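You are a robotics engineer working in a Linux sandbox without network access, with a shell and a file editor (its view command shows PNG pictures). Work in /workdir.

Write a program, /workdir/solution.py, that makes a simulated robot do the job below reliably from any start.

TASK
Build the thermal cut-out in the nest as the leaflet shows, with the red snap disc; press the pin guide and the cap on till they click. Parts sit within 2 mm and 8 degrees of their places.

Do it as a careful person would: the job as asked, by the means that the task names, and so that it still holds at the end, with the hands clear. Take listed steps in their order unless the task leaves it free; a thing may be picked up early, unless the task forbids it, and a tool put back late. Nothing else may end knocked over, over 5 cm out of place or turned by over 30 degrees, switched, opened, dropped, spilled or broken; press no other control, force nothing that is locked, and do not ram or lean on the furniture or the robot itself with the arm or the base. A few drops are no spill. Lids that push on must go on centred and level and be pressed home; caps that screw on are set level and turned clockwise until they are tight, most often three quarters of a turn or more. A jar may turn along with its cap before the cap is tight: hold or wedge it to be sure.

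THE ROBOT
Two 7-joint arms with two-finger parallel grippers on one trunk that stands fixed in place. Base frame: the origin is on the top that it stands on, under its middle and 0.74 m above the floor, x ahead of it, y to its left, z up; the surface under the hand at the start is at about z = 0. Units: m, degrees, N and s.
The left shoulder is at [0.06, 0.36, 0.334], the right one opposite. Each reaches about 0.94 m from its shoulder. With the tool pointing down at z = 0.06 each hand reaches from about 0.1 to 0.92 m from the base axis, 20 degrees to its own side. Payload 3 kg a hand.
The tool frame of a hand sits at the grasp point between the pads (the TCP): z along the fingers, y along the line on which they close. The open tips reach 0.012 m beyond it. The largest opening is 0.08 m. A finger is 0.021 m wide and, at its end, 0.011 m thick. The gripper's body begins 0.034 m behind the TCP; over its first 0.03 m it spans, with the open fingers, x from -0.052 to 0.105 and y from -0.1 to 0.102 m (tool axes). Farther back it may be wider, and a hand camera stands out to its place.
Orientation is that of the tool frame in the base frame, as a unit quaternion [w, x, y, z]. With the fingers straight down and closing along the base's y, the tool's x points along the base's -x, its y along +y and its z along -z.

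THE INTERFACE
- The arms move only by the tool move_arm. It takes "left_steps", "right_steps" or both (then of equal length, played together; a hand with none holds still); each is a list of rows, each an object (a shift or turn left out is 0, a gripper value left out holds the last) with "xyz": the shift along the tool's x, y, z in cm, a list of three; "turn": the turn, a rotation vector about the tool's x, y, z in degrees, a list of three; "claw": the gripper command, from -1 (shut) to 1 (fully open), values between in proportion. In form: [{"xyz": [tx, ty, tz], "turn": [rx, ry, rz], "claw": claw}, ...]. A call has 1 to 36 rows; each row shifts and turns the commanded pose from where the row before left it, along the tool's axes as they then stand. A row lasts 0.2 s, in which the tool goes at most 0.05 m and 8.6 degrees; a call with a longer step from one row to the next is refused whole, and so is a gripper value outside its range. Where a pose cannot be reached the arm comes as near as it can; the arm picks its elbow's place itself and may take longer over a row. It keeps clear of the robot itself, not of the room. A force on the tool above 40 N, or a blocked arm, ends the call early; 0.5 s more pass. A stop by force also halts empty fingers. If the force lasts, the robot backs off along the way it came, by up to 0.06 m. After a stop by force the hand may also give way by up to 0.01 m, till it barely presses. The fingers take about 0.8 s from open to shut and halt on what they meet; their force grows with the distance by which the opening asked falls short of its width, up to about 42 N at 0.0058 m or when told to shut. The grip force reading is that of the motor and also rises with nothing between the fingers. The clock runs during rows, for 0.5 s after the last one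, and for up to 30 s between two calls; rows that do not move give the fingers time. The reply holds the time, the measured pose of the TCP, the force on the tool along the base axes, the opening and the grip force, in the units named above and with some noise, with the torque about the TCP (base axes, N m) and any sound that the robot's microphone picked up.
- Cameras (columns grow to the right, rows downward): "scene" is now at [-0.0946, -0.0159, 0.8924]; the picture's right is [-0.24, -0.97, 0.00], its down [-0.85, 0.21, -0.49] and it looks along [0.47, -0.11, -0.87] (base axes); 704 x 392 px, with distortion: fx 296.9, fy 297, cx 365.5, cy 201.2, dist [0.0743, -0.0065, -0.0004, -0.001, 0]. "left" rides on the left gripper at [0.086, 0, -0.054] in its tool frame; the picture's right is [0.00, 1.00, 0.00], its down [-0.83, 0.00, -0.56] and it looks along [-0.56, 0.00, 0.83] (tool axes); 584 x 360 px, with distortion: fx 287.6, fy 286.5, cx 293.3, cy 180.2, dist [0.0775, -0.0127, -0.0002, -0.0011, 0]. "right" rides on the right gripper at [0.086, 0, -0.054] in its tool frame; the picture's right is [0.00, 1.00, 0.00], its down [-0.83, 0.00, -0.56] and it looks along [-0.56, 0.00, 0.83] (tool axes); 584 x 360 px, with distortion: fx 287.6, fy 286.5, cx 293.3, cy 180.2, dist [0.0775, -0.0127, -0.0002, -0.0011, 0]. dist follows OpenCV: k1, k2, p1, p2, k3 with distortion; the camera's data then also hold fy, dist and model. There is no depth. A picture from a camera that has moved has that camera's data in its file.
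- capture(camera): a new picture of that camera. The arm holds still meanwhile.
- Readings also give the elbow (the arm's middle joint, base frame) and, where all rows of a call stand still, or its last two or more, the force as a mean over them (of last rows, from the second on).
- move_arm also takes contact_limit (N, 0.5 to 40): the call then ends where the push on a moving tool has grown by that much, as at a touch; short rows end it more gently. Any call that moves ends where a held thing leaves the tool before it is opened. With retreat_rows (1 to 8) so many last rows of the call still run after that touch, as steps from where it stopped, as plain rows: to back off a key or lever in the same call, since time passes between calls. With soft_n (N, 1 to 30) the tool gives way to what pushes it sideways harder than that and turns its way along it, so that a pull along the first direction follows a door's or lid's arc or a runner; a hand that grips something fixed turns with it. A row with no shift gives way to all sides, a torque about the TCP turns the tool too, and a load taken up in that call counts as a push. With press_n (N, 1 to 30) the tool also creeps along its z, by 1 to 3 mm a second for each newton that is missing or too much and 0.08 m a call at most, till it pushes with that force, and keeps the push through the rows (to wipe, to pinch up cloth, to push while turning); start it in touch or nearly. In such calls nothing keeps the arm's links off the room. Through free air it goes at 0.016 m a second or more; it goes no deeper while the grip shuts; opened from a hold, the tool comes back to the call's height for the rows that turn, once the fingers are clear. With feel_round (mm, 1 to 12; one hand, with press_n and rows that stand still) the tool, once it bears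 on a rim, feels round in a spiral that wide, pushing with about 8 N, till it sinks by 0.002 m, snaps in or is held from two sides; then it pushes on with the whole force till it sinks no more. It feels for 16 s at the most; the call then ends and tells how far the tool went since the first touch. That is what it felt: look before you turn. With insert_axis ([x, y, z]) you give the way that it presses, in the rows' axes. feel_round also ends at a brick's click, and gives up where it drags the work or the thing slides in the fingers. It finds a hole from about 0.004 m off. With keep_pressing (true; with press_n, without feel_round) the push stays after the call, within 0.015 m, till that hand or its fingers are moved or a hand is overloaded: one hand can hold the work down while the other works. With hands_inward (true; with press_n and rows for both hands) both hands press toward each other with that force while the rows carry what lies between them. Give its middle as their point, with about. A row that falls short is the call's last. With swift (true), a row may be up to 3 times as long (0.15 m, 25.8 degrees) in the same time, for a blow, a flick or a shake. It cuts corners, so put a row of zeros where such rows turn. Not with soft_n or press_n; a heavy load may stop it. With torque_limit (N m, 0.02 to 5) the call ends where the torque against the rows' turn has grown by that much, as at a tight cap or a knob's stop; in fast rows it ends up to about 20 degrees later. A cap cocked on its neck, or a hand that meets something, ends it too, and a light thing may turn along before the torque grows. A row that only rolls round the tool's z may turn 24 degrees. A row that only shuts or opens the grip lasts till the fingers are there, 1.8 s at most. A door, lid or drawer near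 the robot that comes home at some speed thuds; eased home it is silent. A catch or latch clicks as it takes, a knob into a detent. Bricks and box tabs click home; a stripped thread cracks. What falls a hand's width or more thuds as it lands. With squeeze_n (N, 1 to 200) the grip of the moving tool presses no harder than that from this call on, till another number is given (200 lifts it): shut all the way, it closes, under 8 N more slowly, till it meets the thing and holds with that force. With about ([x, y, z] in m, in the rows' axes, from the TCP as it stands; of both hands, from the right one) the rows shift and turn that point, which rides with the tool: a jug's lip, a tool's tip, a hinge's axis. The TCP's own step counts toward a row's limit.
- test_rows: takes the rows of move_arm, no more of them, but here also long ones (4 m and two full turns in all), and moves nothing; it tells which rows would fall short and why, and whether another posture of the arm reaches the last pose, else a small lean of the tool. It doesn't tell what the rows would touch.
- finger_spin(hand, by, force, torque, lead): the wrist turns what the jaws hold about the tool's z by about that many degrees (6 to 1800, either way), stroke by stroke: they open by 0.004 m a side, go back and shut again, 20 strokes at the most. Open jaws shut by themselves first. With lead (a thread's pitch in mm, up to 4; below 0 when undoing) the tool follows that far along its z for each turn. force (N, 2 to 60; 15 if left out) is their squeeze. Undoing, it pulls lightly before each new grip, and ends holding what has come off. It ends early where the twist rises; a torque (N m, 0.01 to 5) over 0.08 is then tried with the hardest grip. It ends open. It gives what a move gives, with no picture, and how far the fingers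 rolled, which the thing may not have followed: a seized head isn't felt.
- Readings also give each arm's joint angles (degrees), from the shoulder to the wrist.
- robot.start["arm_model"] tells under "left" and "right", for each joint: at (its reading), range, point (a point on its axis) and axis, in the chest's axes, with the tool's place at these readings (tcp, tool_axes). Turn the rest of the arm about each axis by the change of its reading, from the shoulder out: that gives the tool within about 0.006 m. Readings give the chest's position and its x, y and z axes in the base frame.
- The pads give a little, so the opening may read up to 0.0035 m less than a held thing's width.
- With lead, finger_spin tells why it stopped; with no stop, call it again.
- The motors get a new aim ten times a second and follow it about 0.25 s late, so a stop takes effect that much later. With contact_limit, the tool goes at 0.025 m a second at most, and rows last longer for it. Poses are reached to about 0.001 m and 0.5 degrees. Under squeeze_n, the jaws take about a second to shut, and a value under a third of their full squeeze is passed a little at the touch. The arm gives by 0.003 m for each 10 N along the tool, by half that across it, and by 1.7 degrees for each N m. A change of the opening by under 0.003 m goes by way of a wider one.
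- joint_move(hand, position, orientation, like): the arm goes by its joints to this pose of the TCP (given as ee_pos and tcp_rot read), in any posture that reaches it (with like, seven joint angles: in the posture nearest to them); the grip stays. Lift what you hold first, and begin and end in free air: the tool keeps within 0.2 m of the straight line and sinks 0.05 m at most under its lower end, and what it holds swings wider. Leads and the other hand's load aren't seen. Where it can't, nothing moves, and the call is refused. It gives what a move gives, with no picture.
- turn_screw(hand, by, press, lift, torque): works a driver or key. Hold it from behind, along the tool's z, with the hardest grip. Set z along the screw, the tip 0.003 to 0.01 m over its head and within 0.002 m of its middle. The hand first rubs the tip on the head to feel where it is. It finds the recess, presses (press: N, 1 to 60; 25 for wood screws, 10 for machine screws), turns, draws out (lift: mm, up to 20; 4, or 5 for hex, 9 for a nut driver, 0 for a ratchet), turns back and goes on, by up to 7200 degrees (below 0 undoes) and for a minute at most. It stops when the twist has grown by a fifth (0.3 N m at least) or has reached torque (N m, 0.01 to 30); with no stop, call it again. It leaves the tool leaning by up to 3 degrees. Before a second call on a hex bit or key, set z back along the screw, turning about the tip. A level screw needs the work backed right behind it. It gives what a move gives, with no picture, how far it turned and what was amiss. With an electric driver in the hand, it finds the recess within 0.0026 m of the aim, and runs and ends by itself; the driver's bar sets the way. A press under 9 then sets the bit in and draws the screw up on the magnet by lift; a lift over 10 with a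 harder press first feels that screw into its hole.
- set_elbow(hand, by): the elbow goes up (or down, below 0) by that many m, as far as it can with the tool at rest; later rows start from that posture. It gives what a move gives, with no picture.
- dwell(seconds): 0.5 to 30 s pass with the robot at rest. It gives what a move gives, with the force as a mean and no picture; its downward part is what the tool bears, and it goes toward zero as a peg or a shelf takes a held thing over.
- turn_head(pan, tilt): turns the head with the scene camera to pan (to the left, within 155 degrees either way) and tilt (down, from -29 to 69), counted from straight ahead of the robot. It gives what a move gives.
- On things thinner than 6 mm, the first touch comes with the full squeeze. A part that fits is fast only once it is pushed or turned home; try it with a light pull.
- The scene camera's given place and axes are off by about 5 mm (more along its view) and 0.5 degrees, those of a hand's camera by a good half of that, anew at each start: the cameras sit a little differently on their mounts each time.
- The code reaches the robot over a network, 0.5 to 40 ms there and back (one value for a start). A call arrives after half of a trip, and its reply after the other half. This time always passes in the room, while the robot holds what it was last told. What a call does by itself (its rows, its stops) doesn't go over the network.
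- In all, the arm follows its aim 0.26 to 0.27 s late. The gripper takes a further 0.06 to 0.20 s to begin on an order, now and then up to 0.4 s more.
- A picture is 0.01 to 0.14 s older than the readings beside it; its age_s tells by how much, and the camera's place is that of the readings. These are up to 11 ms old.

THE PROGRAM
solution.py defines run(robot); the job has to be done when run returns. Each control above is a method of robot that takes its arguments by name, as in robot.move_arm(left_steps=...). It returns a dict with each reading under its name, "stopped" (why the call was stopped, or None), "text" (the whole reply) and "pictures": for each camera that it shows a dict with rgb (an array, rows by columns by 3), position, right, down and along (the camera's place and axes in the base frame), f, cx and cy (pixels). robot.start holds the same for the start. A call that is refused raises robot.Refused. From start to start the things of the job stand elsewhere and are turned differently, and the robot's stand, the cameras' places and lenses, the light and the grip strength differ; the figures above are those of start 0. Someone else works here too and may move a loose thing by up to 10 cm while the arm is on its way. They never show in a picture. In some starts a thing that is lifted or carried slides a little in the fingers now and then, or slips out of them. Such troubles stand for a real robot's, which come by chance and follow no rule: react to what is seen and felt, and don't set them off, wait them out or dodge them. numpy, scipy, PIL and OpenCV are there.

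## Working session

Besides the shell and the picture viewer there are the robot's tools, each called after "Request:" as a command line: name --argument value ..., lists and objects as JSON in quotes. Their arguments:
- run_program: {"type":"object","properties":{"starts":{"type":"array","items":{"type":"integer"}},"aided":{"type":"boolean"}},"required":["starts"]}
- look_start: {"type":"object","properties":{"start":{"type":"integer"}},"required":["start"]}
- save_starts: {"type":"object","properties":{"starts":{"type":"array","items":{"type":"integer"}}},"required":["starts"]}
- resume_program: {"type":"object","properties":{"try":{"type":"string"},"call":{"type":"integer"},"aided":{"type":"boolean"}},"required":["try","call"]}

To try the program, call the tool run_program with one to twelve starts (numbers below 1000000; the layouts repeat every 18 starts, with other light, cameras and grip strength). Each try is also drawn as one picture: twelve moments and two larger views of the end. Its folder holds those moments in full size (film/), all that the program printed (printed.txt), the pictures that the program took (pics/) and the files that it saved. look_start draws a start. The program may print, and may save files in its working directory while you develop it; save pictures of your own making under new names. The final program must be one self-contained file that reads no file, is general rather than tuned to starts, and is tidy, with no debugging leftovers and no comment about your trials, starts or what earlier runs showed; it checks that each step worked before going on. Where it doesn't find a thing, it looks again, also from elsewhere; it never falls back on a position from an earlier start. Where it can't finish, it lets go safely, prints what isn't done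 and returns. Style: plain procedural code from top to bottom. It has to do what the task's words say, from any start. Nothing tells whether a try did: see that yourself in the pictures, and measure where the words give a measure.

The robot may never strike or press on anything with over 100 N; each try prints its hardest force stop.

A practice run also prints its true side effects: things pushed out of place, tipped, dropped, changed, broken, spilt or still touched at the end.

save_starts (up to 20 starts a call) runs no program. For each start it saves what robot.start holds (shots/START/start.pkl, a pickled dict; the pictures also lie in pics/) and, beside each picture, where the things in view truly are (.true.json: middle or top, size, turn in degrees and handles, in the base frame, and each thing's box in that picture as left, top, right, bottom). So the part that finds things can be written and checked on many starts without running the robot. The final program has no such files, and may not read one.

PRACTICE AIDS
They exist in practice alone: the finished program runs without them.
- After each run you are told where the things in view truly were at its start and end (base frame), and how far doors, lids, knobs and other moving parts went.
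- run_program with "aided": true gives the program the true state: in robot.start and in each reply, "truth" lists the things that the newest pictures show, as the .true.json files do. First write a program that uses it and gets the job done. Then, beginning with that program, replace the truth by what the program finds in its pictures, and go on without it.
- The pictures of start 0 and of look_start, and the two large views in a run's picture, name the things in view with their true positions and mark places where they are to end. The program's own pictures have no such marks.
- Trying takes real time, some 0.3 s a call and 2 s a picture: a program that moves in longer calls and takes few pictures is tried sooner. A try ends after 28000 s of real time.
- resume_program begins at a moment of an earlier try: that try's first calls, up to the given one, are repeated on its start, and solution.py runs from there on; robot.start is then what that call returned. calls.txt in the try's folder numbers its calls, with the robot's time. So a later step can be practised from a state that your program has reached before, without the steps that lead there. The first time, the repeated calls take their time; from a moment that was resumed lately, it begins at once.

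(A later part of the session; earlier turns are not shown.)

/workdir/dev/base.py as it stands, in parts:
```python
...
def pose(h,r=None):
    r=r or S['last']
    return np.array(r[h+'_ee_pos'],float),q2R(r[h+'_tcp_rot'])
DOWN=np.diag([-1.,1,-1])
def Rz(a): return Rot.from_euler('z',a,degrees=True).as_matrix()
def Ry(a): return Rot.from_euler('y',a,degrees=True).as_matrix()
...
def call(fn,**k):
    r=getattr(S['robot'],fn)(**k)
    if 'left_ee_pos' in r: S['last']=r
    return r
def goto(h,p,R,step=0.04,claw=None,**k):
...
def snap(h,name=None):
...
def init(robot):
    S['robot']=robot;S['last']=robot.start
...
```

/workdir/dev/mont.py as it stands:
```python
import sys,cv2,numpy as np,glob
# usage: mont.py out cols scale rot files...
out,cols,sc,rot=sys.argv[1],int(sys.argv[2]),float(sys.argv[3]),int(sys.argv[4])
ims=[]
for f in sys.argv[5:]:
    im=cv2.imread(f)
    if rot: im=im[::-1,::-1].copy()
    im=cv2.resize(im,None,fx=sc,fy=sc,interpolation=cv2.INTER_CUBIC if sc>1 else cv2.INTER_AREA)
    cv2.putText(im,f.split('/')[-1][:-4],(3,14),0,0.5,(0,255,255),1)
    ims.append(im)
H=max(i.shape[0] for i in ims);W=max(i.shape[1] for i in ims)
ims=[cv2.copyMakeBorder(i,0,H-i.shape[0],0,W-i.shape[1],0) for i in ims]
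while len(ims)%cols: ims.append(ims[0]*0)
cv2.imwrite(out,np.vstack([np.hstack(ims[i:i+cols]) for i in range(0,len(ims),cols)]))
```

View /workdir/m1.png

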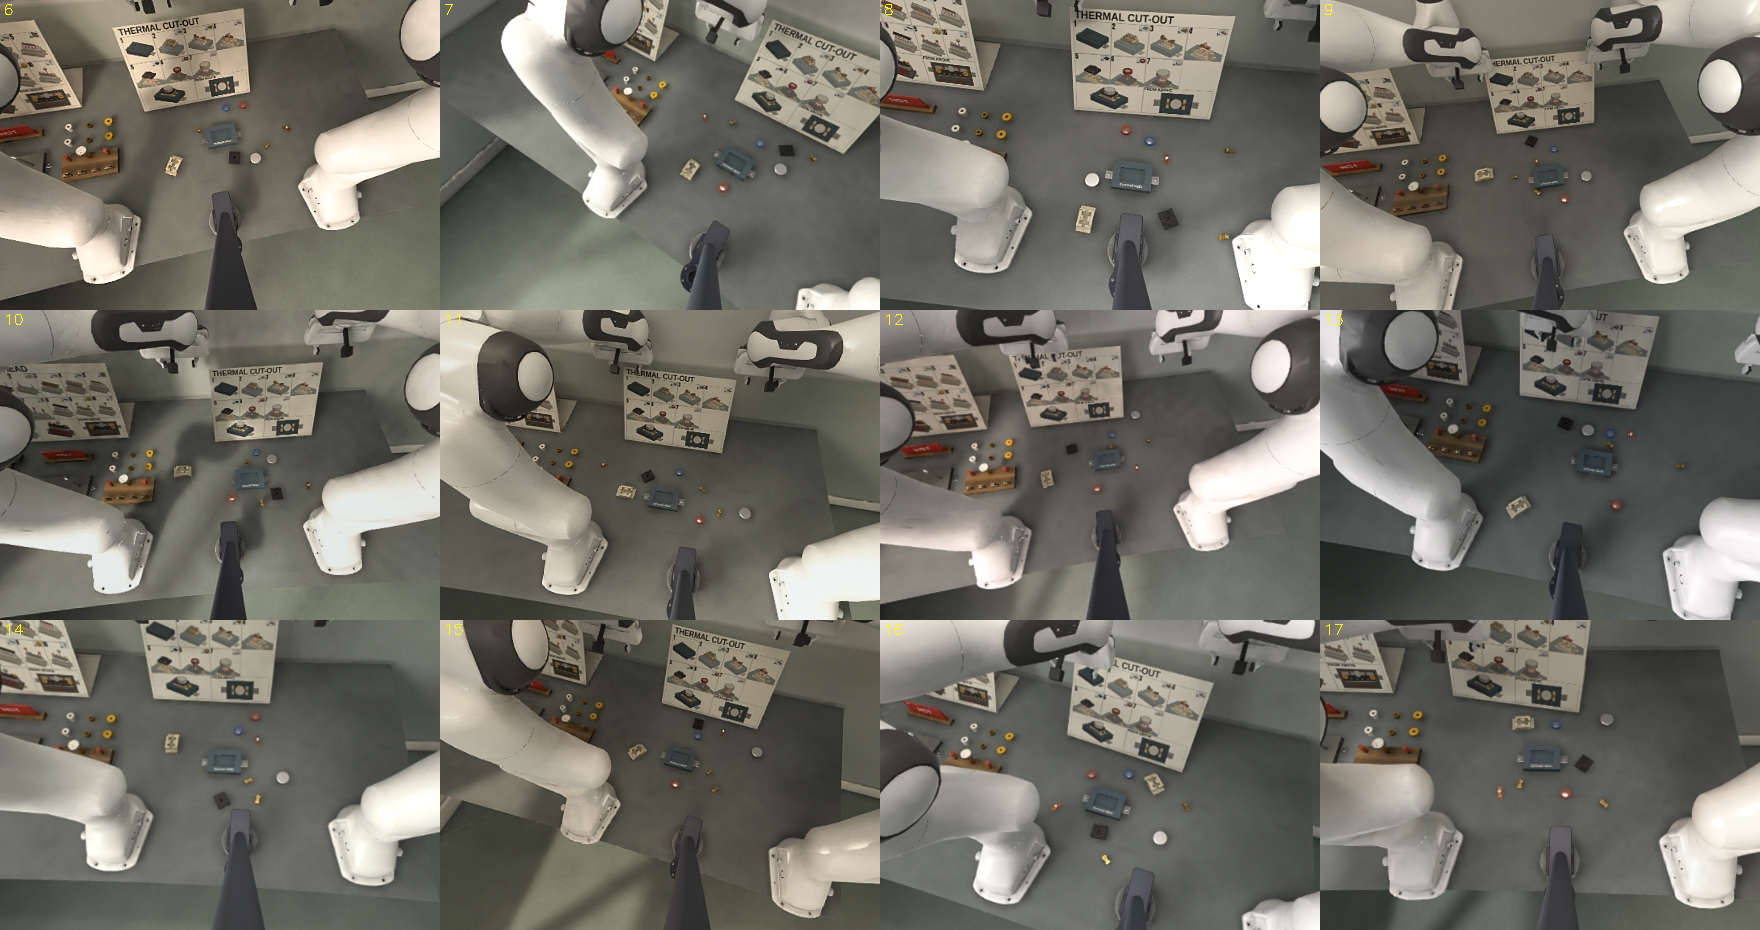

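View /workdir/runs/004_start0/film.png

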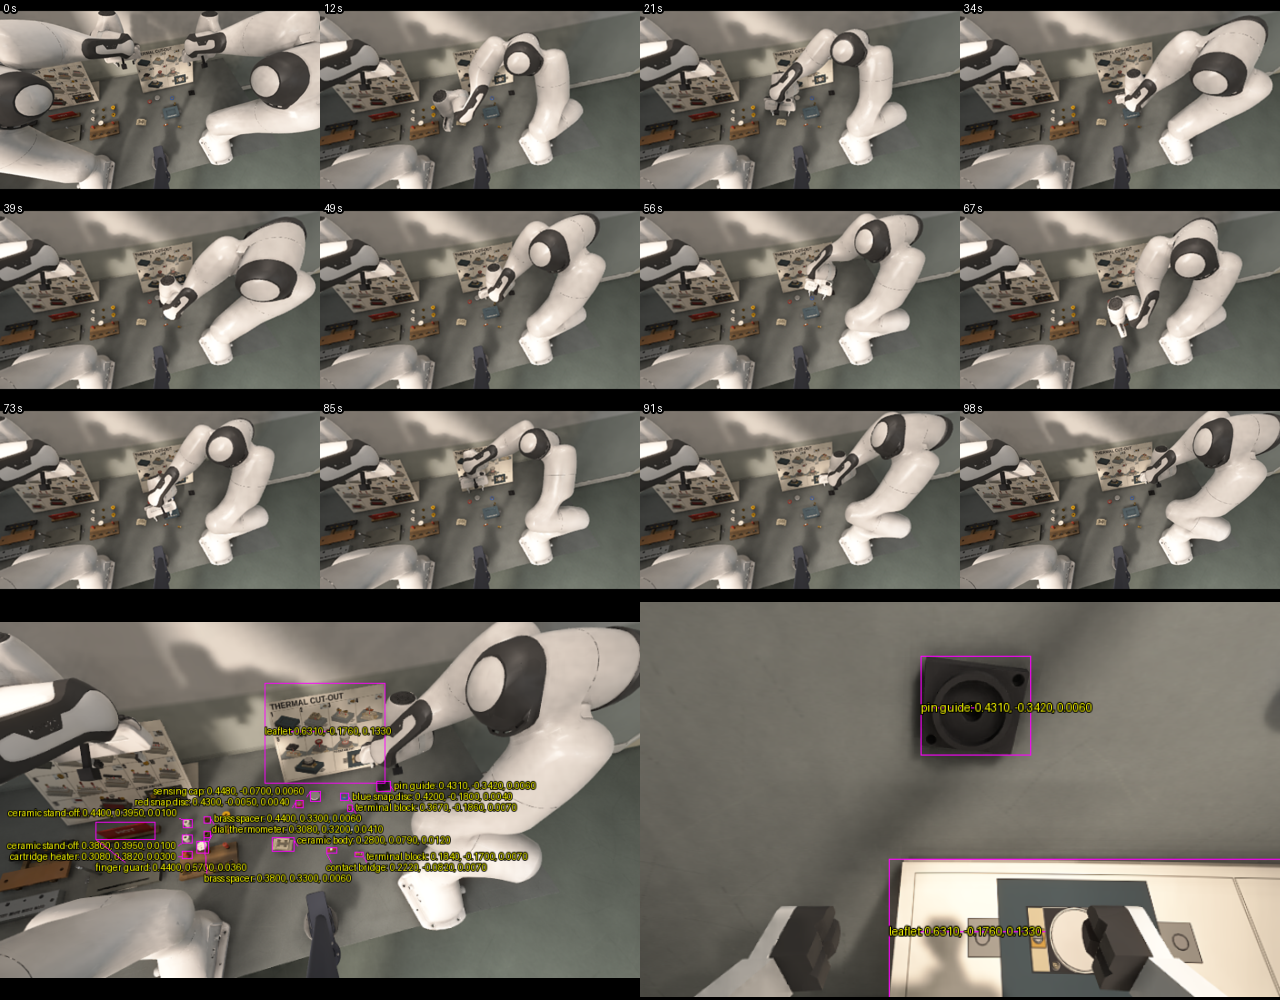

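```bash
cd /workdir; cat > dev/e3.py <<'E'
def show(h,tag,r):
    p,R=pose(h,r); print(tag,(p*1000),np.degrees(Rot.from_matrix(R@DOWN.T).as_rotvec()),r['time_s'],r[h+'_wrist_force'],r['stopped'])
def run(robot):
    init(robot)
    h='right'
    goto('left',[0.45,0.4,0.35],DOWN)
    goto(h,[0.35,-0.1,0.15],DOWN)
    for i in range(3): show(h,'dwell',call('dwell',seconds=0.5))
    for i in range(3): show(h,'zero',call('move_arm',right_steps=[{}]))
    for i in range(5): show(h,'y+0.2',call('move_arm',right_steps=[{'xyz':[0,0.02,0]}]))
    for i in range(5): show(h,'x+0.5',call('move_arm',right_steps=[{'xyz':[-0.05,0,0]}]))
    for i in range(4): show(h,'z-10',call('move_arm',right_steps=[{'xyz':[0,0,1]},{},{}]))
    for i in range(4): show(h,'z-10 cl',call('move_arm',right_steps=[{'xyz':[0,0,1]}],contact_limit=3))
    for i in range(4): show(h,'z+20',call('move_arm',right_steps=[{'xyz':[0,0,-0.5]}]*4))
    for i in range(4): show(h,'rot',call('move_arm',right_steps=[{'turn':[0,0,0.2]}]))
    for i in range(2): show(h,'dwell',call('dwell',seconds=2))
    r=call('test_rows',right_steps=[{'xyz':[33,-14,14]}]); print(r)
    r=call('test_rows',right_steps=[{'xyz':[33,10,14]}]); print(r)
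    r=call('test_rows',right_steps=[{'xyz':[0,0,1]}]); print(r)
    goto(h,[0.30,-0.1,0.25],Rz(0)@DOWN)
    goto(h,[0.28,-0.1,0.25],Rz(100)@DOWN)
    goto(h,[0.26,-0.1,0.25],Rz(160)@Ry(-15)@DOWN)
    snap(h,'post1')
    goto(h,[0.30,-0.1,0.25],Rz(90)@DOWN)
    goto(h,[0.30,-0.15,0.25],Rz(0)@DOWN)
    goto('left',[0.35,0.1,0.25],DOWN)
    goto('left',[0.28,0.1,0.25],Rz(-100)@DOWN)
    goto('left',[0.24,0.07,0.22],Rz(-130)@Ry(-15)@DOWN)
    snap('left','post2')
    goto('left',[0.33,0.05,0.25],Rz(-90)@Ry(-35)@DOWN)
    snap('left','hand1')
    goto(h,[0.33,-0.04,0.23],Rz(90)@DOWN)
    snap('left','hand2')
    snap('right','open')
    r=call('move_arm',right_steps=[{'claw':-0.5}]); print(r['right_opening'],r['time_s'])
    snap('left','hand3')
    snap('right','half')
    r=call('move_arm',right_steps=[{'claw':-1}]); print(r['text'])
    snap('right','shut')
E
cat dev/base.py dev/e3.py > solution.py
```

```text
(no output)
```

Request:
run_program --starts '[0]'

```text
start 0: the program ran to its end; ended at 66 s after 59 calls; force stops 0; side effects: none; picture: runs/005_start0/film.png
truly, at the start (base frame, m): ceramic body middle [0.28, 0.079, 0.012], turned -107.0 degrees; terminal block middle [0.367, -0.186, 0.007], turned 148.0 degrees; terminal block middle [0.184, -0.17, 0.007], turned -118.0 degrees; contact bridge middle [0.222, -0.082, 0.007], turned -82.0 degrees; red snap disc middle [0.43, -0.005, 0.004], turned 122.0 degrees; pin guide middle [0.431, -0.342, 0.006], turned 84.0 degrees; sensing cap middle [0.448, -0.07, 0.006], turned 169.0 degrees; leaflet middle [0.622, -0.176, 0.133], turned -88.0 degrees; blue snap disc middle [0.42, -0.18, 0.004], turned 90.0 degrees; thumb nut middle [0.44, 0.26, 0.008], turned 90.0 degrees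; thumb nut middle [0.38, 0.26, 0.008], turned 90.0 degrees; brass spacer middle [0.44, 0.33, 0.006], turned -90.0 degrees; cartridge heater middle [0.308, 0.258, 0.03], turned -90.0 degrees; dial thermometer middle [0.308, 0.32, 0.041], turned -90.0 degrees; brass spacer middle [0.38, 0.33, 0.006], turned -90.0 degrees; ceramic stand-off middle [0.44, 0.395, 0.01], turned -90.0 degrees
truly, at the end (base frame, m): ceramic body middle [0.28, 0.079, 0.012], turned -107.0 degrees; terminal block middle [0.367, -0.186, 0.007], turned 148.0 degrees; terminal block middle [0.184, -0.17, 0.007], turned -118.0 degrees; contact bridge middle [0.222, -0.082, 0.007], turned -82.0 degrees; red snap disc middle [0.43, -0.005, 0.004], turned 122.0 degrees; pin guide middle [0.431, -0.342, 0.006], turned 84.0 degrees; sensing cap middle [0.448, -0.07, 0.006], turned 169.0 degrees; blue snap disc middle [0.42, -0.18, 0.004], turned 90.0 degrees; cartridge heater middle [0.308, 0.258, 0.03], turned -90.0 degrees; sample switch middle [0.252, 0.254, 0.022], turned -90.0 degrees; thumb nut middle [0.38, 0.26, 0.008], turned 90.0 degrees; dial thermometer middle [0.308, 0.32, 0.041], turned -90.0 degrees; thumb nut middle [0.44, 0.26, 0.008], turned 90.0 degrees; sample switch middle [0.252, 0.298, 0.022], turned -90.0 degrees; leaflet middle [0.622, -0.176, 0.133], turned -88.0 degrees; brass spacer middle [0.38, 0.33, 0.006], turned -90.0 degrees
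re reaches the last pose from here)", 'pictures': {}}
{'stopped': None, 'text': 'every row is in reach', 'every row is in reach': '', 'pictures': {}}
goto right [ 0.3  -0.1   0.25] err mm [-1.1 -0.6  1.1] deg [0.     0.     0.3438] stop None t 40.6 q [24.3, -30.7, 24.4, 159.5, 16.0, 49.9, 34.9]
goto right [ 0.28 -0.1   0.25] err mm [ 1.6  0.3 -0.5] deg [0.     0.     0.2274] stop None t 43.7 q [44.3, -30.6, 5.7, 161.8, 3.9, 48.7, -53.5]
goto right [ 0.26 -0.1   0.25] err mm [-0.1 -0.7 -0.4] deg [-0.1041 -0.169   0.0362] stop None t 45.9 q [60.3, -30.6, -14.6, 160.6, 7.7, 55.2, -116.7]
goto right [ 0.3  -0.1   0.25] err mm [-0.5 -0.5  0. ] deg [ 0.2431  0.081  -0.6483] stop None t 48.2 q [41.2, -28.3, 6.4, 160.0, 4.3, 48.2, -45.4]
goto right [ 0.3  -0.15  0.25] err mm [-0.1  0.3 -0.4] deg [-0.1146  0.1146  0.    ] stop None t 51.2 q [22.7, -37.4, 20.4, 164.9, 15.6, 51.8, 29.4]
goto left [0.35 0.1  0.25] err mm [-0.5  0.1 -1. ] deg [0.1146 0.     0.1146] stop None t 53.7 q [26.4, -21.6, 16.0, 153.9, 7.8, 47.2, 36.0]
goto left [0.28 0.1  0.25] err mm [0.6 0.9 1. ] deg [-0.323   0.0283 -0.3889] stop None t 56.8 q [48.2, -31.1, 1.4, 162.0, 1.3, 48.9, -51.8]
goto left [0.24 0.07 0.22] err mm [0.2 0.2 0. ] deg [0.0618 0.0173 0.383 ] stop None t 58.4 q [64.2, -28.5, -12.0, 166.4, 14.2, 38.9, -87.0]
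goto left [0.33 0.05 0.25] err mm [ 0.1 -0.1  0.1] deg [ 0.1034 -0.0244 -0.0773] stop None t 60.1 q [72.4, -26.3, -26.5, 164.0, 41.7, 18.4, -81.8]
goto right [ 0.33 -0.04  0.23] err mm [ 0.  -0.1  0.7] deg [0.     0.     0.1621] stop None t 63.1 q [37.6, -13.7, 12.5, 150.1, 4.3, 43.4, -43.5]
0.0198 64.5
time_s: 65.6
left_ee_pos: [0.3299, 0.0499, 0.2499]
left_tcp_rot: [0.212, 0.676, 0.673, -0.211]
left_wrist_force: [0.7, 0.8, -1.2]
left_mean force: [0.04, -0.2, -0.14]
left_ft_torque: [-0.03, 0.01, 0.01]
left_opening: 0.0802
left_grip_force: 0.1
left_joint angles: [72.4, -26.3, -26.5, 164.0, 41.7, 18.4, -81.9]
left_elbow: [0.0729, 0.4409, 0.6505]
right_ee_pos: [0.33, -0.0401, 0.2305]
right_tcp_rot: [0.0, 0.708, -0.706, 0.0]
right_wrist_force: [0.0, 0.6, -0.7]
right_mean force: [-0.06, -0.06, 0.05]
right_ft_torque: [-0.03, 0.01, 0.02]
right_opening: 0.0001
right_grip_force: 32.7
right_joint angles: [37.6, -13.7, 12.5, 150.1, 4.3, 43.4, -43.5]
right_elbow: [0.051, -0.3466, 0.6597]
right joints allow a turn about the tool's z of: [170.0, -170.0]
chest position: [0.0001, 0.0, 0.334]
chest axes: [[1.0, 0.0, 0.0], [0.0, 1.0, 0.0], [0.0, 0.0, 1.0]]
head pan, tilt: [-13.7, 60.9]
```

```bash
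cd /workdir; head -40 runs/005_start0/printed.txt | cut -c1-700; python3 dev/mont.py m1.png 3 1.0 1 $(ls runs/005_start0/pics/*.png | tail -8)
```

```text
goto left [0.45 0.4  0.35] err mm [-0.1 -0.5  0. ] deg [-0.2292 -0.1146  0.    ] stop None t 2.4 q [7.7, -29.0, -12.3, 144.3, -6.4, 64.2, -0.4]
goto right [ 0.35 -0.1   0.15] err mm [ 0.4 -1.3  0.2] deg [-0.1146  0.      0.    ] stop None t 4.7 q [16.8, -6.9, 26.2, 158.1, 6.4, 28.3, 37.2]
dwell [ 350.7 -101.8  150.1] [0. 0. 0.] 5.7 [0.1, 0.2, -0.6] None
dwell [ 350.7 -101.8  150. ] [0. 0. 0.] 6.7 [-0.4, -0.5, -0.1] None
dwell [ 350.7 -101.8  150. ] [0. 0. 0.] 7.8 [-0.3, -0.7, -0.1] None
zero [ 350.7 -101.8  150. ] [0. 0. 0.] 8.5 [-1.0, 0.6, -0.8] None
zero [ 350.7 -101.8  150. ] [0. 0. 0.] 9.2 [-0.4, -0.6, 0.4] None
zero [ 350.7 -101.8  150. ] [0. 0. 0.] 10.0 [1.0, -0.2, 0.1] None
y+0.2 [ 350.9 -100.8  150. ] [0.     0.     0.1146] 10.7 [-0.7, 0.0, -0.2] None
y+0.2 [ 349.8 -100.6  149.9] [0. 0. 0.] 11.5 [0.6, -0.2, 0.2] None
y+0.2 [350.3 -99.5 150. ] [0. 0. 0.] 12.2 [-0.2, 0.1, 0.4] None
y+0.2 [350.3 -99.5 149.9] [0. 0. 0.] 13.0 [0.0, -0.2, 0.3] None
y+0.2 [350.3 -99.5 149.9] [0. 0. 0.] 13.7 [0.1, 0.8, 0.5] None
x+0.5 [350.3 -99.5 149.9] [0. 0. 0.] 14.5 [-0.3, 0.9, 0.3] None
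x+0.5 [350.3 -99.5 149.9] [0. 0. 0.] 15.2 [0.2, 0.0, 0.2] None
x+0.5 [351.2 -98.9 149.9] [0. 0. 0.] 15.9 [1.1, 0.1, 0.5] None
x+0.5 [351.2 -99.  149.9] [0. 0. 0.] 16.7 [-0.8, 0.0, -0.2] None
x+0.5 [352.5 -99.2 149.6] [0. 0. 0.] 17.4 [0.5, 0.7, -0.1] None
z-10 [352.4 -98.8 139.9] [0. 0. 0.] 18.6 [-0.5, 0.3, -0.3] None
z-10 [352.5 -99.  129.9] [0. 0. 0.] 19.7 [0.1, -0.4, 0.0] None
z-10 [352.2 -99.  119.6] [0. 0. 0.] 20.9 [0.3, 0.7, 0.0] None
z-10 [352.  -99.8 110.3] [0. 0. 0.] 22.0 [0.2, -0.1, -0.3] None
z-10 cl [352.4 -99.   99.8] [0.     0.     0.1146] 23.0 [0.2, 0.9, 0.2] None
z-10 cl [352.4 -99.3  90. ] [0.     0.     0.1146] 23.9 [-0.3, 0.0, -0.6] None
z-10 cl [352.3 -99.9  79.7] [0. 0. 0.] 24.9 [0.2, 0.1, 0.1] None
z-10 cl [ 351.7 -100.1   69.9] [0. 0. 0.] 25.8 [0.2, -0.4, -0.2] None
z+20 [351.6 -99.7  89.3] [0. 0. 0.] 27.1 [-0.3, 0.5, 1.2] None
z+20 [352.4 -99.5 108.9] [0. 0. 0.] 28.5 [-0.4, -0.1, 0.2] None
z+20 [352.1 -99.4 129.5] [0. 0. 0.] 29.8 [-0.2, -0.2, -0.2] None
z+20 [351.9 -98.5 149.7] [0.     0.     0.1146] 31.2 [0.4, -0.5, 0.4] None
rot [353.  -98.9 149.7] [0.     0.     0.1146] 31.9 [0.0, -0.4, 0.1] None
rot [353.  -98.9 149.6] [ 0.      0.     -0.4584] 32.7 [0.4, 0.2, -0.3] None
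rot [353.  -98.9 149.6] [ 0.      0.     -0.4584] 33.4 [0.0, 0.0, -0.2] None
rot [352.1 -98.6 149.4] [ 0.      0.     -0.9167] 34.2 [-0.1, -0.4, 0.5] None
dwell [352.1 -98.7 149.4] [ 0.      0.     -1.0313] 36.7 [0.6, 0.1, 0.3] None
dwell [352.1 -98.7 149.4] [ 0.      0.     -1.0313] 39.2 [-0.4, 0.0, 0.3] None
{'stopped': None, 'text': 'right hand would fall short: row 1 (row 1: joint 4 at its end (1 is at the shoulder); short by 0.223 m and 0.0 degrees; no clear posture reaches the last pose from here)', 'right hand would fall short': 'row 1 (row 1: joint 4 at its end (1 is at the shoulder); short by 0.223 m and 0.0 degrees; no clear posture reaches the last pose from here)', 'pictures': {}}
{'stopped': None, 'text': "right hand would fall short: row 1 (row 1: the arm would meet the robot's body; short by 0.109 m and 0.0 degrees; no clear posture reaches the last pose from here)", 'right hand would fall short': "row 1 (row 1: the arm would meet the robot's body; short by 0.109 m and 0.0 degrees; no clear posture reaches the last pose from here)", 'pictures': {}}
{'stopped': None, 'text': 'every row is in reach', 'every row is in reach': '', 'pictures': {}}
goto right [ 0.3  -0.1   0.25] err mm [-1.1 -0.6  1.1] deg [0.     0.     0.3438] stop None t 40.6 q [24.3, -30.7, 24.4, 159.5, 16.0, 49.9, 34.9]
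```

View /workdir/m1.png

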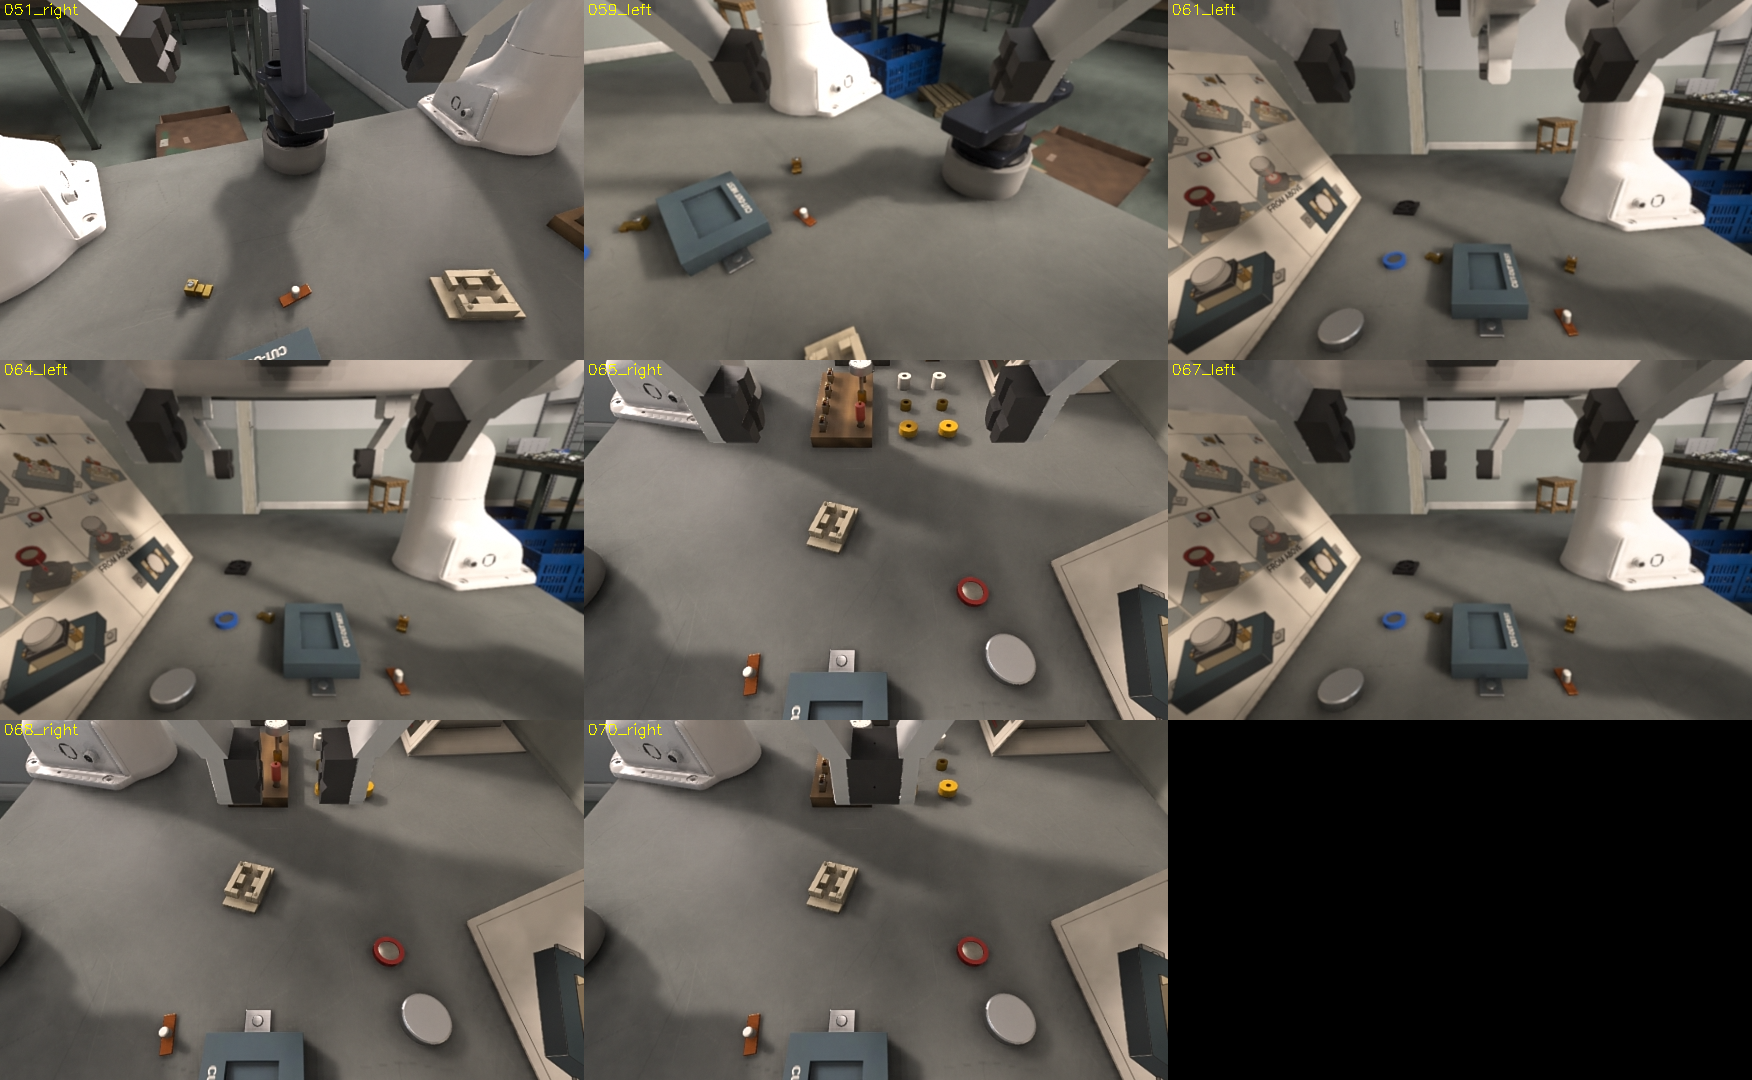

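```bash
cd /workdir; cat > dev/fitdim.py <<'E'
import numpy as np,cv2,pickle,glob,sys
from scipy.spatial.transform import Rotation as Rot
from scipy.optimize import least_squares
from scipy.ndimage import map_coordinates
np.set_printoptions(precision=3,suppress=True,linewidth=160)
def box(x0,x1,y0,y1,z0,z1,s=True): return (s,'box',(min(x0,x1),max(x0,x1),min(y0,y1),max(y0,y1),z0,z1))
def cyl(x,y,r,z0,z1,s=True): return (s,'cyl',(x,y,r,z0,z1))
def inside(sh,P):
    x,y,z=P[...,0],P[...,1],P[...,2];m=np.zeros(x.shape,bool)
    for s,k,d in sh:
        t=(z>d[-2])&(z<d[-1])
        t&=((x>d[0])&(x<d[1])&(y>d[2])&(y<d[3])) if k=='box' else ((x-d[0])**2+(y-d[1])**2<d[2]**2)
        m=m|t if s else m&~t
    return m
def raw_edges(sh,ref):
    out=[];I=np.eye(3)
    for (s,k,d),(_,_,d0) in zip(sh,ref):
        if k=='box':
            d=np.reshape(d,(3,2));d0=np.reshape(d0,(3,2))
            for a in range(3):
                b,c=(a+1)%3,(a+2)%3;L=d0[a,1]-d0[a,0]
                if L<2.5: continue
                n=int(L-1.5);t=(0.9+(np.arange(n)+.5)/n*(L-1.8))/L
                for i in (0,1):
                    for j in (0,1):
                        P=np.zeros((n,3));P[:,a]=d[a,0]+t*(d[a,1]-d[a,0]);P[:,b]=d[b,i];P[:,c]=d[c,j]
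                        out.append(np.hstack([P,np.tile(np.r_[I[a],I[b],I[c]],(n,1))]))
        else:
            n=int(6.3*d0[2]);a=np.arange(n)/n*2*np.pi;N=np.c_[np.cos(a),np.sin(a),0*a]
            for z in d[3:]:
                out.append(np.hstack([N*d[2]+[d[0],d[1],z],np.cross(I[2],N),N,np.tile(I[2],(n,1))]))
    return np.vstack(out)
def crease(sh,E):
    return sum(inside(sh,E[:,:3]+.15*i*E[:,6:9]+.15*j*E[:,9:]).astype(int) for i in(-1,1) for j in(-1,1))%2==1
def visible(sh,P,c):
    D=c-P;D/=np.linalg.norm(D,axis=1)[:,None]
    return ~inside(sh,P[:,None]+D[:,None]*np.arange(.5,60,.7)[None,:,None]).any(1)
def campose(pic,cal):
    R=np.c_[pic['right'],pic['down'],pic['along']]
    return pic['position']*1000+R@cal[:3],R@Rot.from_rotvec(np.radians(cal[3:6])).as_matrix()
def proj(pic,cal,P):
    c,R=campose(pic,cal);Q=(P-c)@R;x=Q[:,0]/Q[:,2];y=Q[:,1]/Q[:,2]
    k1,k2,p1,p2,k3=pic['dist'];r2=x*x+y*y;g=1+k1*r2+k2*r2*r2
    return np.c_[pic['f']*(x*g+2*p1*x*y+p2*(r2+2*x*x))+pic['cx'],pic['fy']*(y*g+p1*(r2+2*y*y)+2*p2*x*y)+pic['cy']]
def RT(p): return Rot.from_euler('z',p[2],degrees=True).as_matrix(),np.array([p[0],p[1],0])
def measure(img,u,n,rng):
    s=np.arange(-rng-1,rng+1.01,.25);t=np.c_[-n[:,1],n[:,0]]
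    pr=0
    for k in(-1,0,1):
        Q=(u[:,None]+s[None,:,None]*n[:,None]+k*t[:,None]).astype(np.float32)
        pr=pr+np.stack([map_coordinates(img[:,:,c],[Q[...,1],Q[...,0]],order=1) for c in range(3)],-1)/3
    g=np.linalg.norm(pr[:,6:]-pr[:,:-6],axis=2);s=s[3:-3]
    pk=(g[:,1:-1]>=g[:,:-2])&(g[:,1:-1]>g[:,2:])
    sc=pk*np.sqrt(g[:,1:-1])*np.exp(-.5*(s[1:-1]/(rng*.6))**2)
    i=sc.argmax(1)+1;r=np.arange(len(u));a,b,c=g[r,i-1],g[r,i],g[r,i+1]
    d=s[i]+.25*np.clip((a-c)/(2*(a-2*b+c)-1e-9),-.5,.5)
    return d,(sc.max(1)>0)*b*b/(b*b+100)
M={}
def nest(L,W,H,l,w,h): return [box(-L,L,-W,W,0,H),box(-l,l,-w,w,h,50,False)]
M['nest']=(nest,[55,40,20,34.6,20.6,15],[300,-150,-90])
def body(L,W,h,l,wi,H,px,py,pH,gx,gy,gH,gy2,qx,qy):
    return [box(-L,L,-W,W,0,h)]+[b for s in(-1,1) for b in [box(-l,l,s*wi,s*W,h-1,H),box(-gx,gx,s*gy,s*gy2,h-1,gH),box(px,l,s*py,s*(wi+1),h-1,pH),box(-px,-l,s*py,s*(wi+1),h-1,pH),cyl(s*qx,s*qy,2,H-1,H+2)]]
M['body']=(body,[34,20,4,23,13,18,17.5,4.8,18.01,6.8,5.8,16,12.4,19,16.5],[280,79,-107])
def term(L,W,H,a,b,w,h,r,sx): return [box(a,L,-W,W,0,H),box(b-1,a+1,-w,w,0,h),box(-L,b,-W,W,0,h),cyl(sx,0,r,H-1,14.5)]
M['term']=(term,[12,6,13,2,-5,4,8,3.4,7],[367,-186,148])
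def bridge(L,W,h,r,H): return [box(-L,L,-W,W,0,h),cyl(0,0,r,1,H)]
M['bridge']=(bridge,[16,5,2,4,14],[222,-82,-82])
def guide(L,W,h,R,r,H,f,c,qx,qy,q): return [box(-L,L,-W,W,0,h),cyl(0,0,R,1,H),cyl(0,0,r,f,30,False),cyl(0,0,c,-1,30,False),cyl(qx,qy,q,-1,30,False),cyl(-qx,-qy,q,-1,30,False)]
M['guide']=(guide,[23,20,7,18.5,15.7,12.5,7,4.8,19,16.5,2.7],[431,-342,84])
def red(R,H,r): return [cyl(0,0,R,0,H),cyl(0,0,r,H-1,30,False)]
M['red']=(red,[15,7,10],[430,-5,0])
def cap(R,H): return [cyl(0,0,R,0,H)]
M['cap']=(cap,[20.5,11.5],[448,-70,0])
def fit(names,files,cal,freecal,freedim,rngs,poses,dims):
    for rng in rngs:
        obs=[]
        for k in names:
            sh=M[k][0](*dims[k]);E=raw_edges(sh,sh);cr=crease(sh,E);R,t=RT(poses[k])
            for f in files[k]:
                pic=pickle.load(open(f,'rb'));c,_=campose(pic,cal)
                idx=np.where(cr)[0];idx=idx[visible(sh,E[idx,:3],(c-t)@R)]
                u=proj(pic,cal,E[idx,:3]@R.T+t);v=proj(pic,cal,(E[idx,:3]+.1*E[idx,3:6])@R.T+t)-u
                l=np.linalg.norm(v,axis=1);n=np.c_[-v[:,1],v[:,0]]/l[:,None]
                ok=(u[:,0]>5)&(u[:,0]<578)&(u[:,1]>5)&(u[:,1]<354)
                idx,u,n=idx[ok],u[ok],n[ok]
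                d,w=measure(cv2.GaussianBlur(pic['rgb'].astype(np.float32),(0,0),.6),u,n,rng)
                obs.append((k,pic,sh,idx,u+d[:,None]*n,n,w,f))
        def unpack(x):
            i=6;P={};D={}
            for k in names:
                P[k]=x[i:i+3];i+=3;D[k]=x[i:i+len(dims[k])];i+=len(dims[k])
            return x[:6],P,D
        x0=np.concatenate([cal]+[np.r_[poses[k],dims[k]] for k in names])
        pw=np.concatenate([np.full(6,.01 if freecal else 1000)]+[np.r_[.01,.01,.01,np.full(len(dims[k]),.5 if freedim else 1000)] for k in names])
        def res(x,parts=False):
            c,P,D=unpack(x);out=[];EE={}
            for k,pic,sh,idx,q,n,w,f in obs:
                if k not in EE: R,t=RT(P[k]);EE[k]=raw_edges(M[k][0](*D[k]),sh)[:,:3]@R.T+t
                out.append(((proj(pic,c,EE[k][idx])-q)*n).sum(1)*np.sqrt(w))
            return out if parts else np.concatenate(out)
        x=x0.copy()
        r=res(x);J=np.stack([(res(x+np.eye(len(x))[i]*1e-3)-r)/1e-3 for i in range(len(x))],1)
        dx=0*x
        for it in range(8):
            W=1/(1+((r+J@dx)/max(.4,rng/5))**2)
            dx=-np.linalg.solve(J.T@(J*W[:,None])+np.diag(pw**2),J.T@(W*r))
        x+=dx;cal,P,D=unpack(x);poses.update(P);dims.update(D)
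    for o,r in zip(obs,res(x,True)): print('  ',o[-1].split('/')[-1],len(r),'med %.2f'%np.median(abs(r)),end=';')
    print('\ncal',cal)
    for k in names: print(k,poses[k],dict(zip(M[k][0].__code__.co_varnames,np.round(dims[k],2).tolist())))
    return cal,obs
def draw(obs,cal,poses,dims,out):
    ims=[]
    for k,pic,sh,idx,q,n,w,f in obs:
        R,t=RT(poses[k]);u=proj(pic,cal,raw_edges(M[k][0](*dims[k]),sh)[idx,:3]@R.T+t)
        c=(u.max(0)+u.min(0))/2;s=330/(np.ptp(u,axis=0).max()+10)
        A=np.array([[-s,0,170+s*c[0]],[0,-s,170+s*c[1]]])
        im=cv2.warpAffine((255*(pic['rgb'][:,:,::-1]/255)**.7).astype(np.uint8),A,(340,340),flags=cv2.INTER_CUBIC)
        for p in u@A[:,:2].T+A[:,2]: cv2.circle(im,(int(p[0]+.5),int(p[1]+.5)),1,(255,0,0),-1)
        ims.append(im)
    while len(ims)%5: ims.append(ims[0]*0)
    cv2.imwrite(out,np.vstack([np.hstack(ims[i:i+5]) for i in range(0,len(ims),5)]))
if __name__=='__main__':
    files={k:sorted(glob.glob(f'runs/004_start0/{k}_*.pkl')) for k in M}
    poses={k:np.array(M[k][2],float) for k in M};dims={k:np.array(M[k][1],float) for k in M}
    cal=np.zeros(6)
    cal,obs=fit(['nest','red','cap','bridge'],files,cal,True,False,[12,10,8,6,4],poses,dims)
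    cal,obs=fit(['nest','red','cap','bridge'],files,cal,True,True,[4,3,3,2],poses,dims)
    cal,obs=fit(['body','term','guide'],files,cal,False,False,[6,4,3],poses,dims)
    cal,obs=fit(list(M),files,cal,True,True,[4,3,3,2,2,2],poses,dims)
    draw(obs,cal,poses,dims,'m1.png')
E
time python3 dev/fitdim.py
```

```text
   nest_0_a.pkl 669 med 0.36;   nest_0_top.pkl 600 med 0.30;   nest_90_a.pkl 457 med 0.22;   red_0_a.pkl 166 med 0.65;   red_0_top.pkl 157 med 0.57;   cap_0_a.pkl 172 med 0.59;   cap_0_top.pkl 129 med 0.35;   bridge_53_a.pkl 130 med 0.40;   bridge_8_a.pkl 122 med 0.33;   bridge_8_top.pkl 101 med 0.66;   bridge_98_a.pkl 109 med 0.49;
cal [ 0.068 -4.053 -0.885  0.043  0.174 -0.038]
nest [ 299.538 -150.354  -89.991] {'L': 55.0, 'W': 40.0, 'H': 20.0, 'l': 34.6, 'w': 20.6, 'h': 15.0}
red [429.356  -5.373 -16.779] {'R': 15.0, 'H': 7.0, 'r': 10.0}
cap [447.163 -69.629  84.545] {'R': 20.5, 'H': 11.5}
bridge [221.501 -82.352 -82.006] {'L': 16.0, 'W': 5.0, 'h': 2.0, 'r': 4.0, 'H': 14.0}
   nest_0_a.pkl 699 med 0.12;   nest_0_top.pkl 634 med 0.10;   nest_90_a.pkl 482 med 0.12;   red_0_a.pkl 173 med 0.12;   red_0_top.pkl 165 med 0.18;   cap_0_a.pkl 178 med 0.26;   cap_0_top.pkl 133 med 0.06;   bridge_53_a.pkl 38 med 0.12;   bridge_8_a.pkl 38 med 0.14;   bridge_8_top.pkl 26 med 0.35;   bridge_98_a.pkl 39 med 0.24;
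cal [-0.373 -3.416 -3.42   0.226  0.25   0.224]
nest [ 299.493 -150.691  -90.222] {'L': 56.57, 'W': 41.11, 'H': 18.92, 'l': 36.38, 'w': 22.19, 'h': 13.0}
red [429.305  -5.629 -18.727] {'R': 15.51, 'H': 6.78, 'r': 10.6}
cap [447.231 -69.829  83.88 ] {'R': 21.04, 'H': 10.46}
bridge [221.61  -82.376 -82.28 ] {'L': 16.58, 'W': 5.1, 'h': 0.11, 'r': 4.12, 'H': 10.57}
   body_-17_a.pkl 646 med 0.85;   body_-17_side.pkl 576 med 0.66;   body_-17_top.pkl 596 med 0.71;   body_118_a.pkl 674 med 0.79;   body_28_a.pkl 671 med 0.73;   body_73_a.pkl 676 med 0.94;   body_73_side.pkl 614 med 0.94;   term_-32_a.pkl 135 med 0.34;   term_-32_top.pkl 107 med 0.57;   term_13_a.pkl 171 med 0.98;   term_58_a.pkl 162 med 0.63;   guide_-6_a.pkl 378 med 0.67;   guide_-6_top.pkl 378 med 0.41;   guide_39_a.pkl 423 med 0.77;
cal [-0.372 -3.415 -3.419  0.223  0.25   0.224]
body [ 279.184   78.687 -107.412] {'L': 34.0, 'W': 20.0, 'h': 4.0, 'l': 23.0, 'wi': 13.0, 'H': 18.0, 'px': 17.5, 'py': 4.8, 'pH': 18.01, 'gx': 6.8, 'gy': 5.8, 'gH': 16.0, 'gy2': 12.4, 'qx': 19.0, 'qy': 16.5}
term [ 366.568 -186.474  148.333] {'L': 12.0, 'W': 6.0, 'H': 13.0, 'a': 2.0, 'b': -5.0, 'w': 4.0, 'h': 8.0, 'r': 3.4, 'sx': 7.0}
guide [ 430.279 -341.872   83.402] {'L': 23.0, 'W': 20.0, 'h': 7.0, 'R': 18.5, 'r': 15.7, 'H': 12.5, 'f': 7.0, 'c': 4.8, 'qx': 19.0, 'qy': 16.5, 'q': 2.7}
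   nest_0_a.pkl 678 med 0.16;   nest_0_top.pkl 608 med 0.10;   nest_90_a.pkl 462 med 0.10;   body_-17_a.pkl 632 med 0.25;   body_-17_side.pkl 573 med 0.31;   body_-17_top.pkl 574 med 0.22;   body_118_a.pkl 646 med 0.20;   body_28_a.pkl 643 med 0.23;   body_73_a.pkl 652 med 0.41;   body_73_side.pkl 596 med 0.36;   term_-32_a.pkl 126 med 0.24;   term_-32_top.pkl 100 med 0.59;   term_13_a.pkl 157 med 0.20;   term_58_a.pkl 152 med 0.40;   bridge_53_a.pkl 35 med 0.28;   bridge_8_a.pkl 35 med 0.22;   bridge_8_top.pkl 24 med 0.52;   bridge_98_a.pkl 35 med 0.40;   guide_-6_a.pkl 386 med 0.15;   guide_-6_top.pkl 379 med 0.23;   guide_39_a.pkl 431 med 0.17;   red_0_a.pkl 166 med 0.18;   red_0_top.pkl 157 med 0.19;   cap_0_a.pkl 170 med 0.16;   cap_0_top.pkl 127 med 0.05;
cal [-0.315 -3.23  -0.435  0.185  0.244  0.05 ]
nest [ 299.63  -150.751  -90.023] {'L': 54.48, 'W': 39.68, 'H': 21.55, 'l': 35.39, 'w': 21.44, 'h': 15.73}
body [ 279.31    79.044 -107.202] {'L': 33.8, 'W': 19.86, 'h': 6.19, 'l': 22.82, 'wi': 13.05, 'H': 18.39, 'px': 17.07, 'py': 4.62, 'pH': 18.25, 'gx': 6.79, 'gy': 5.75, 'gH': 16.08, 'gy2': 12.52, 'qx': 18.27, 'qy': 16.05}
term [ 366.844 -186.474  148.181] {'L': 11.77, 'W': 5.82, 'H': 12.41, 'a': 2.06, 'b': -5.01, 'w': 3.93, 'h': 6.47, 'r': 2.93, 'sx': 6.33}
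bridge [221.586 -82.347 -81.876] {'L': 16.58, 'W': 5.1, 'h': 0.11, 'r': 3.92, 'H': 12.94}
guide [ 431.261 -341.8     83.416] {'L': 22.83, 'W': 19.88, 'h': 8.41, 'R': 18.24, 'r': 16.13, 'H': 12.95, 'f': 6.87, 'c': 4.8, 'qx': 19.0, 'qy': 16.5, 'q': 2.7}
red [429.53   -5.605 -15.592] {'R': 14.91, 'H': 8.6, 'r': 10.21}
cap [447.432 -69.853  84.74 ] {'R': 20.24, 'H': 12.32}
real	0m26.967s
user	0m28.181s
sys	0m0.657s
```

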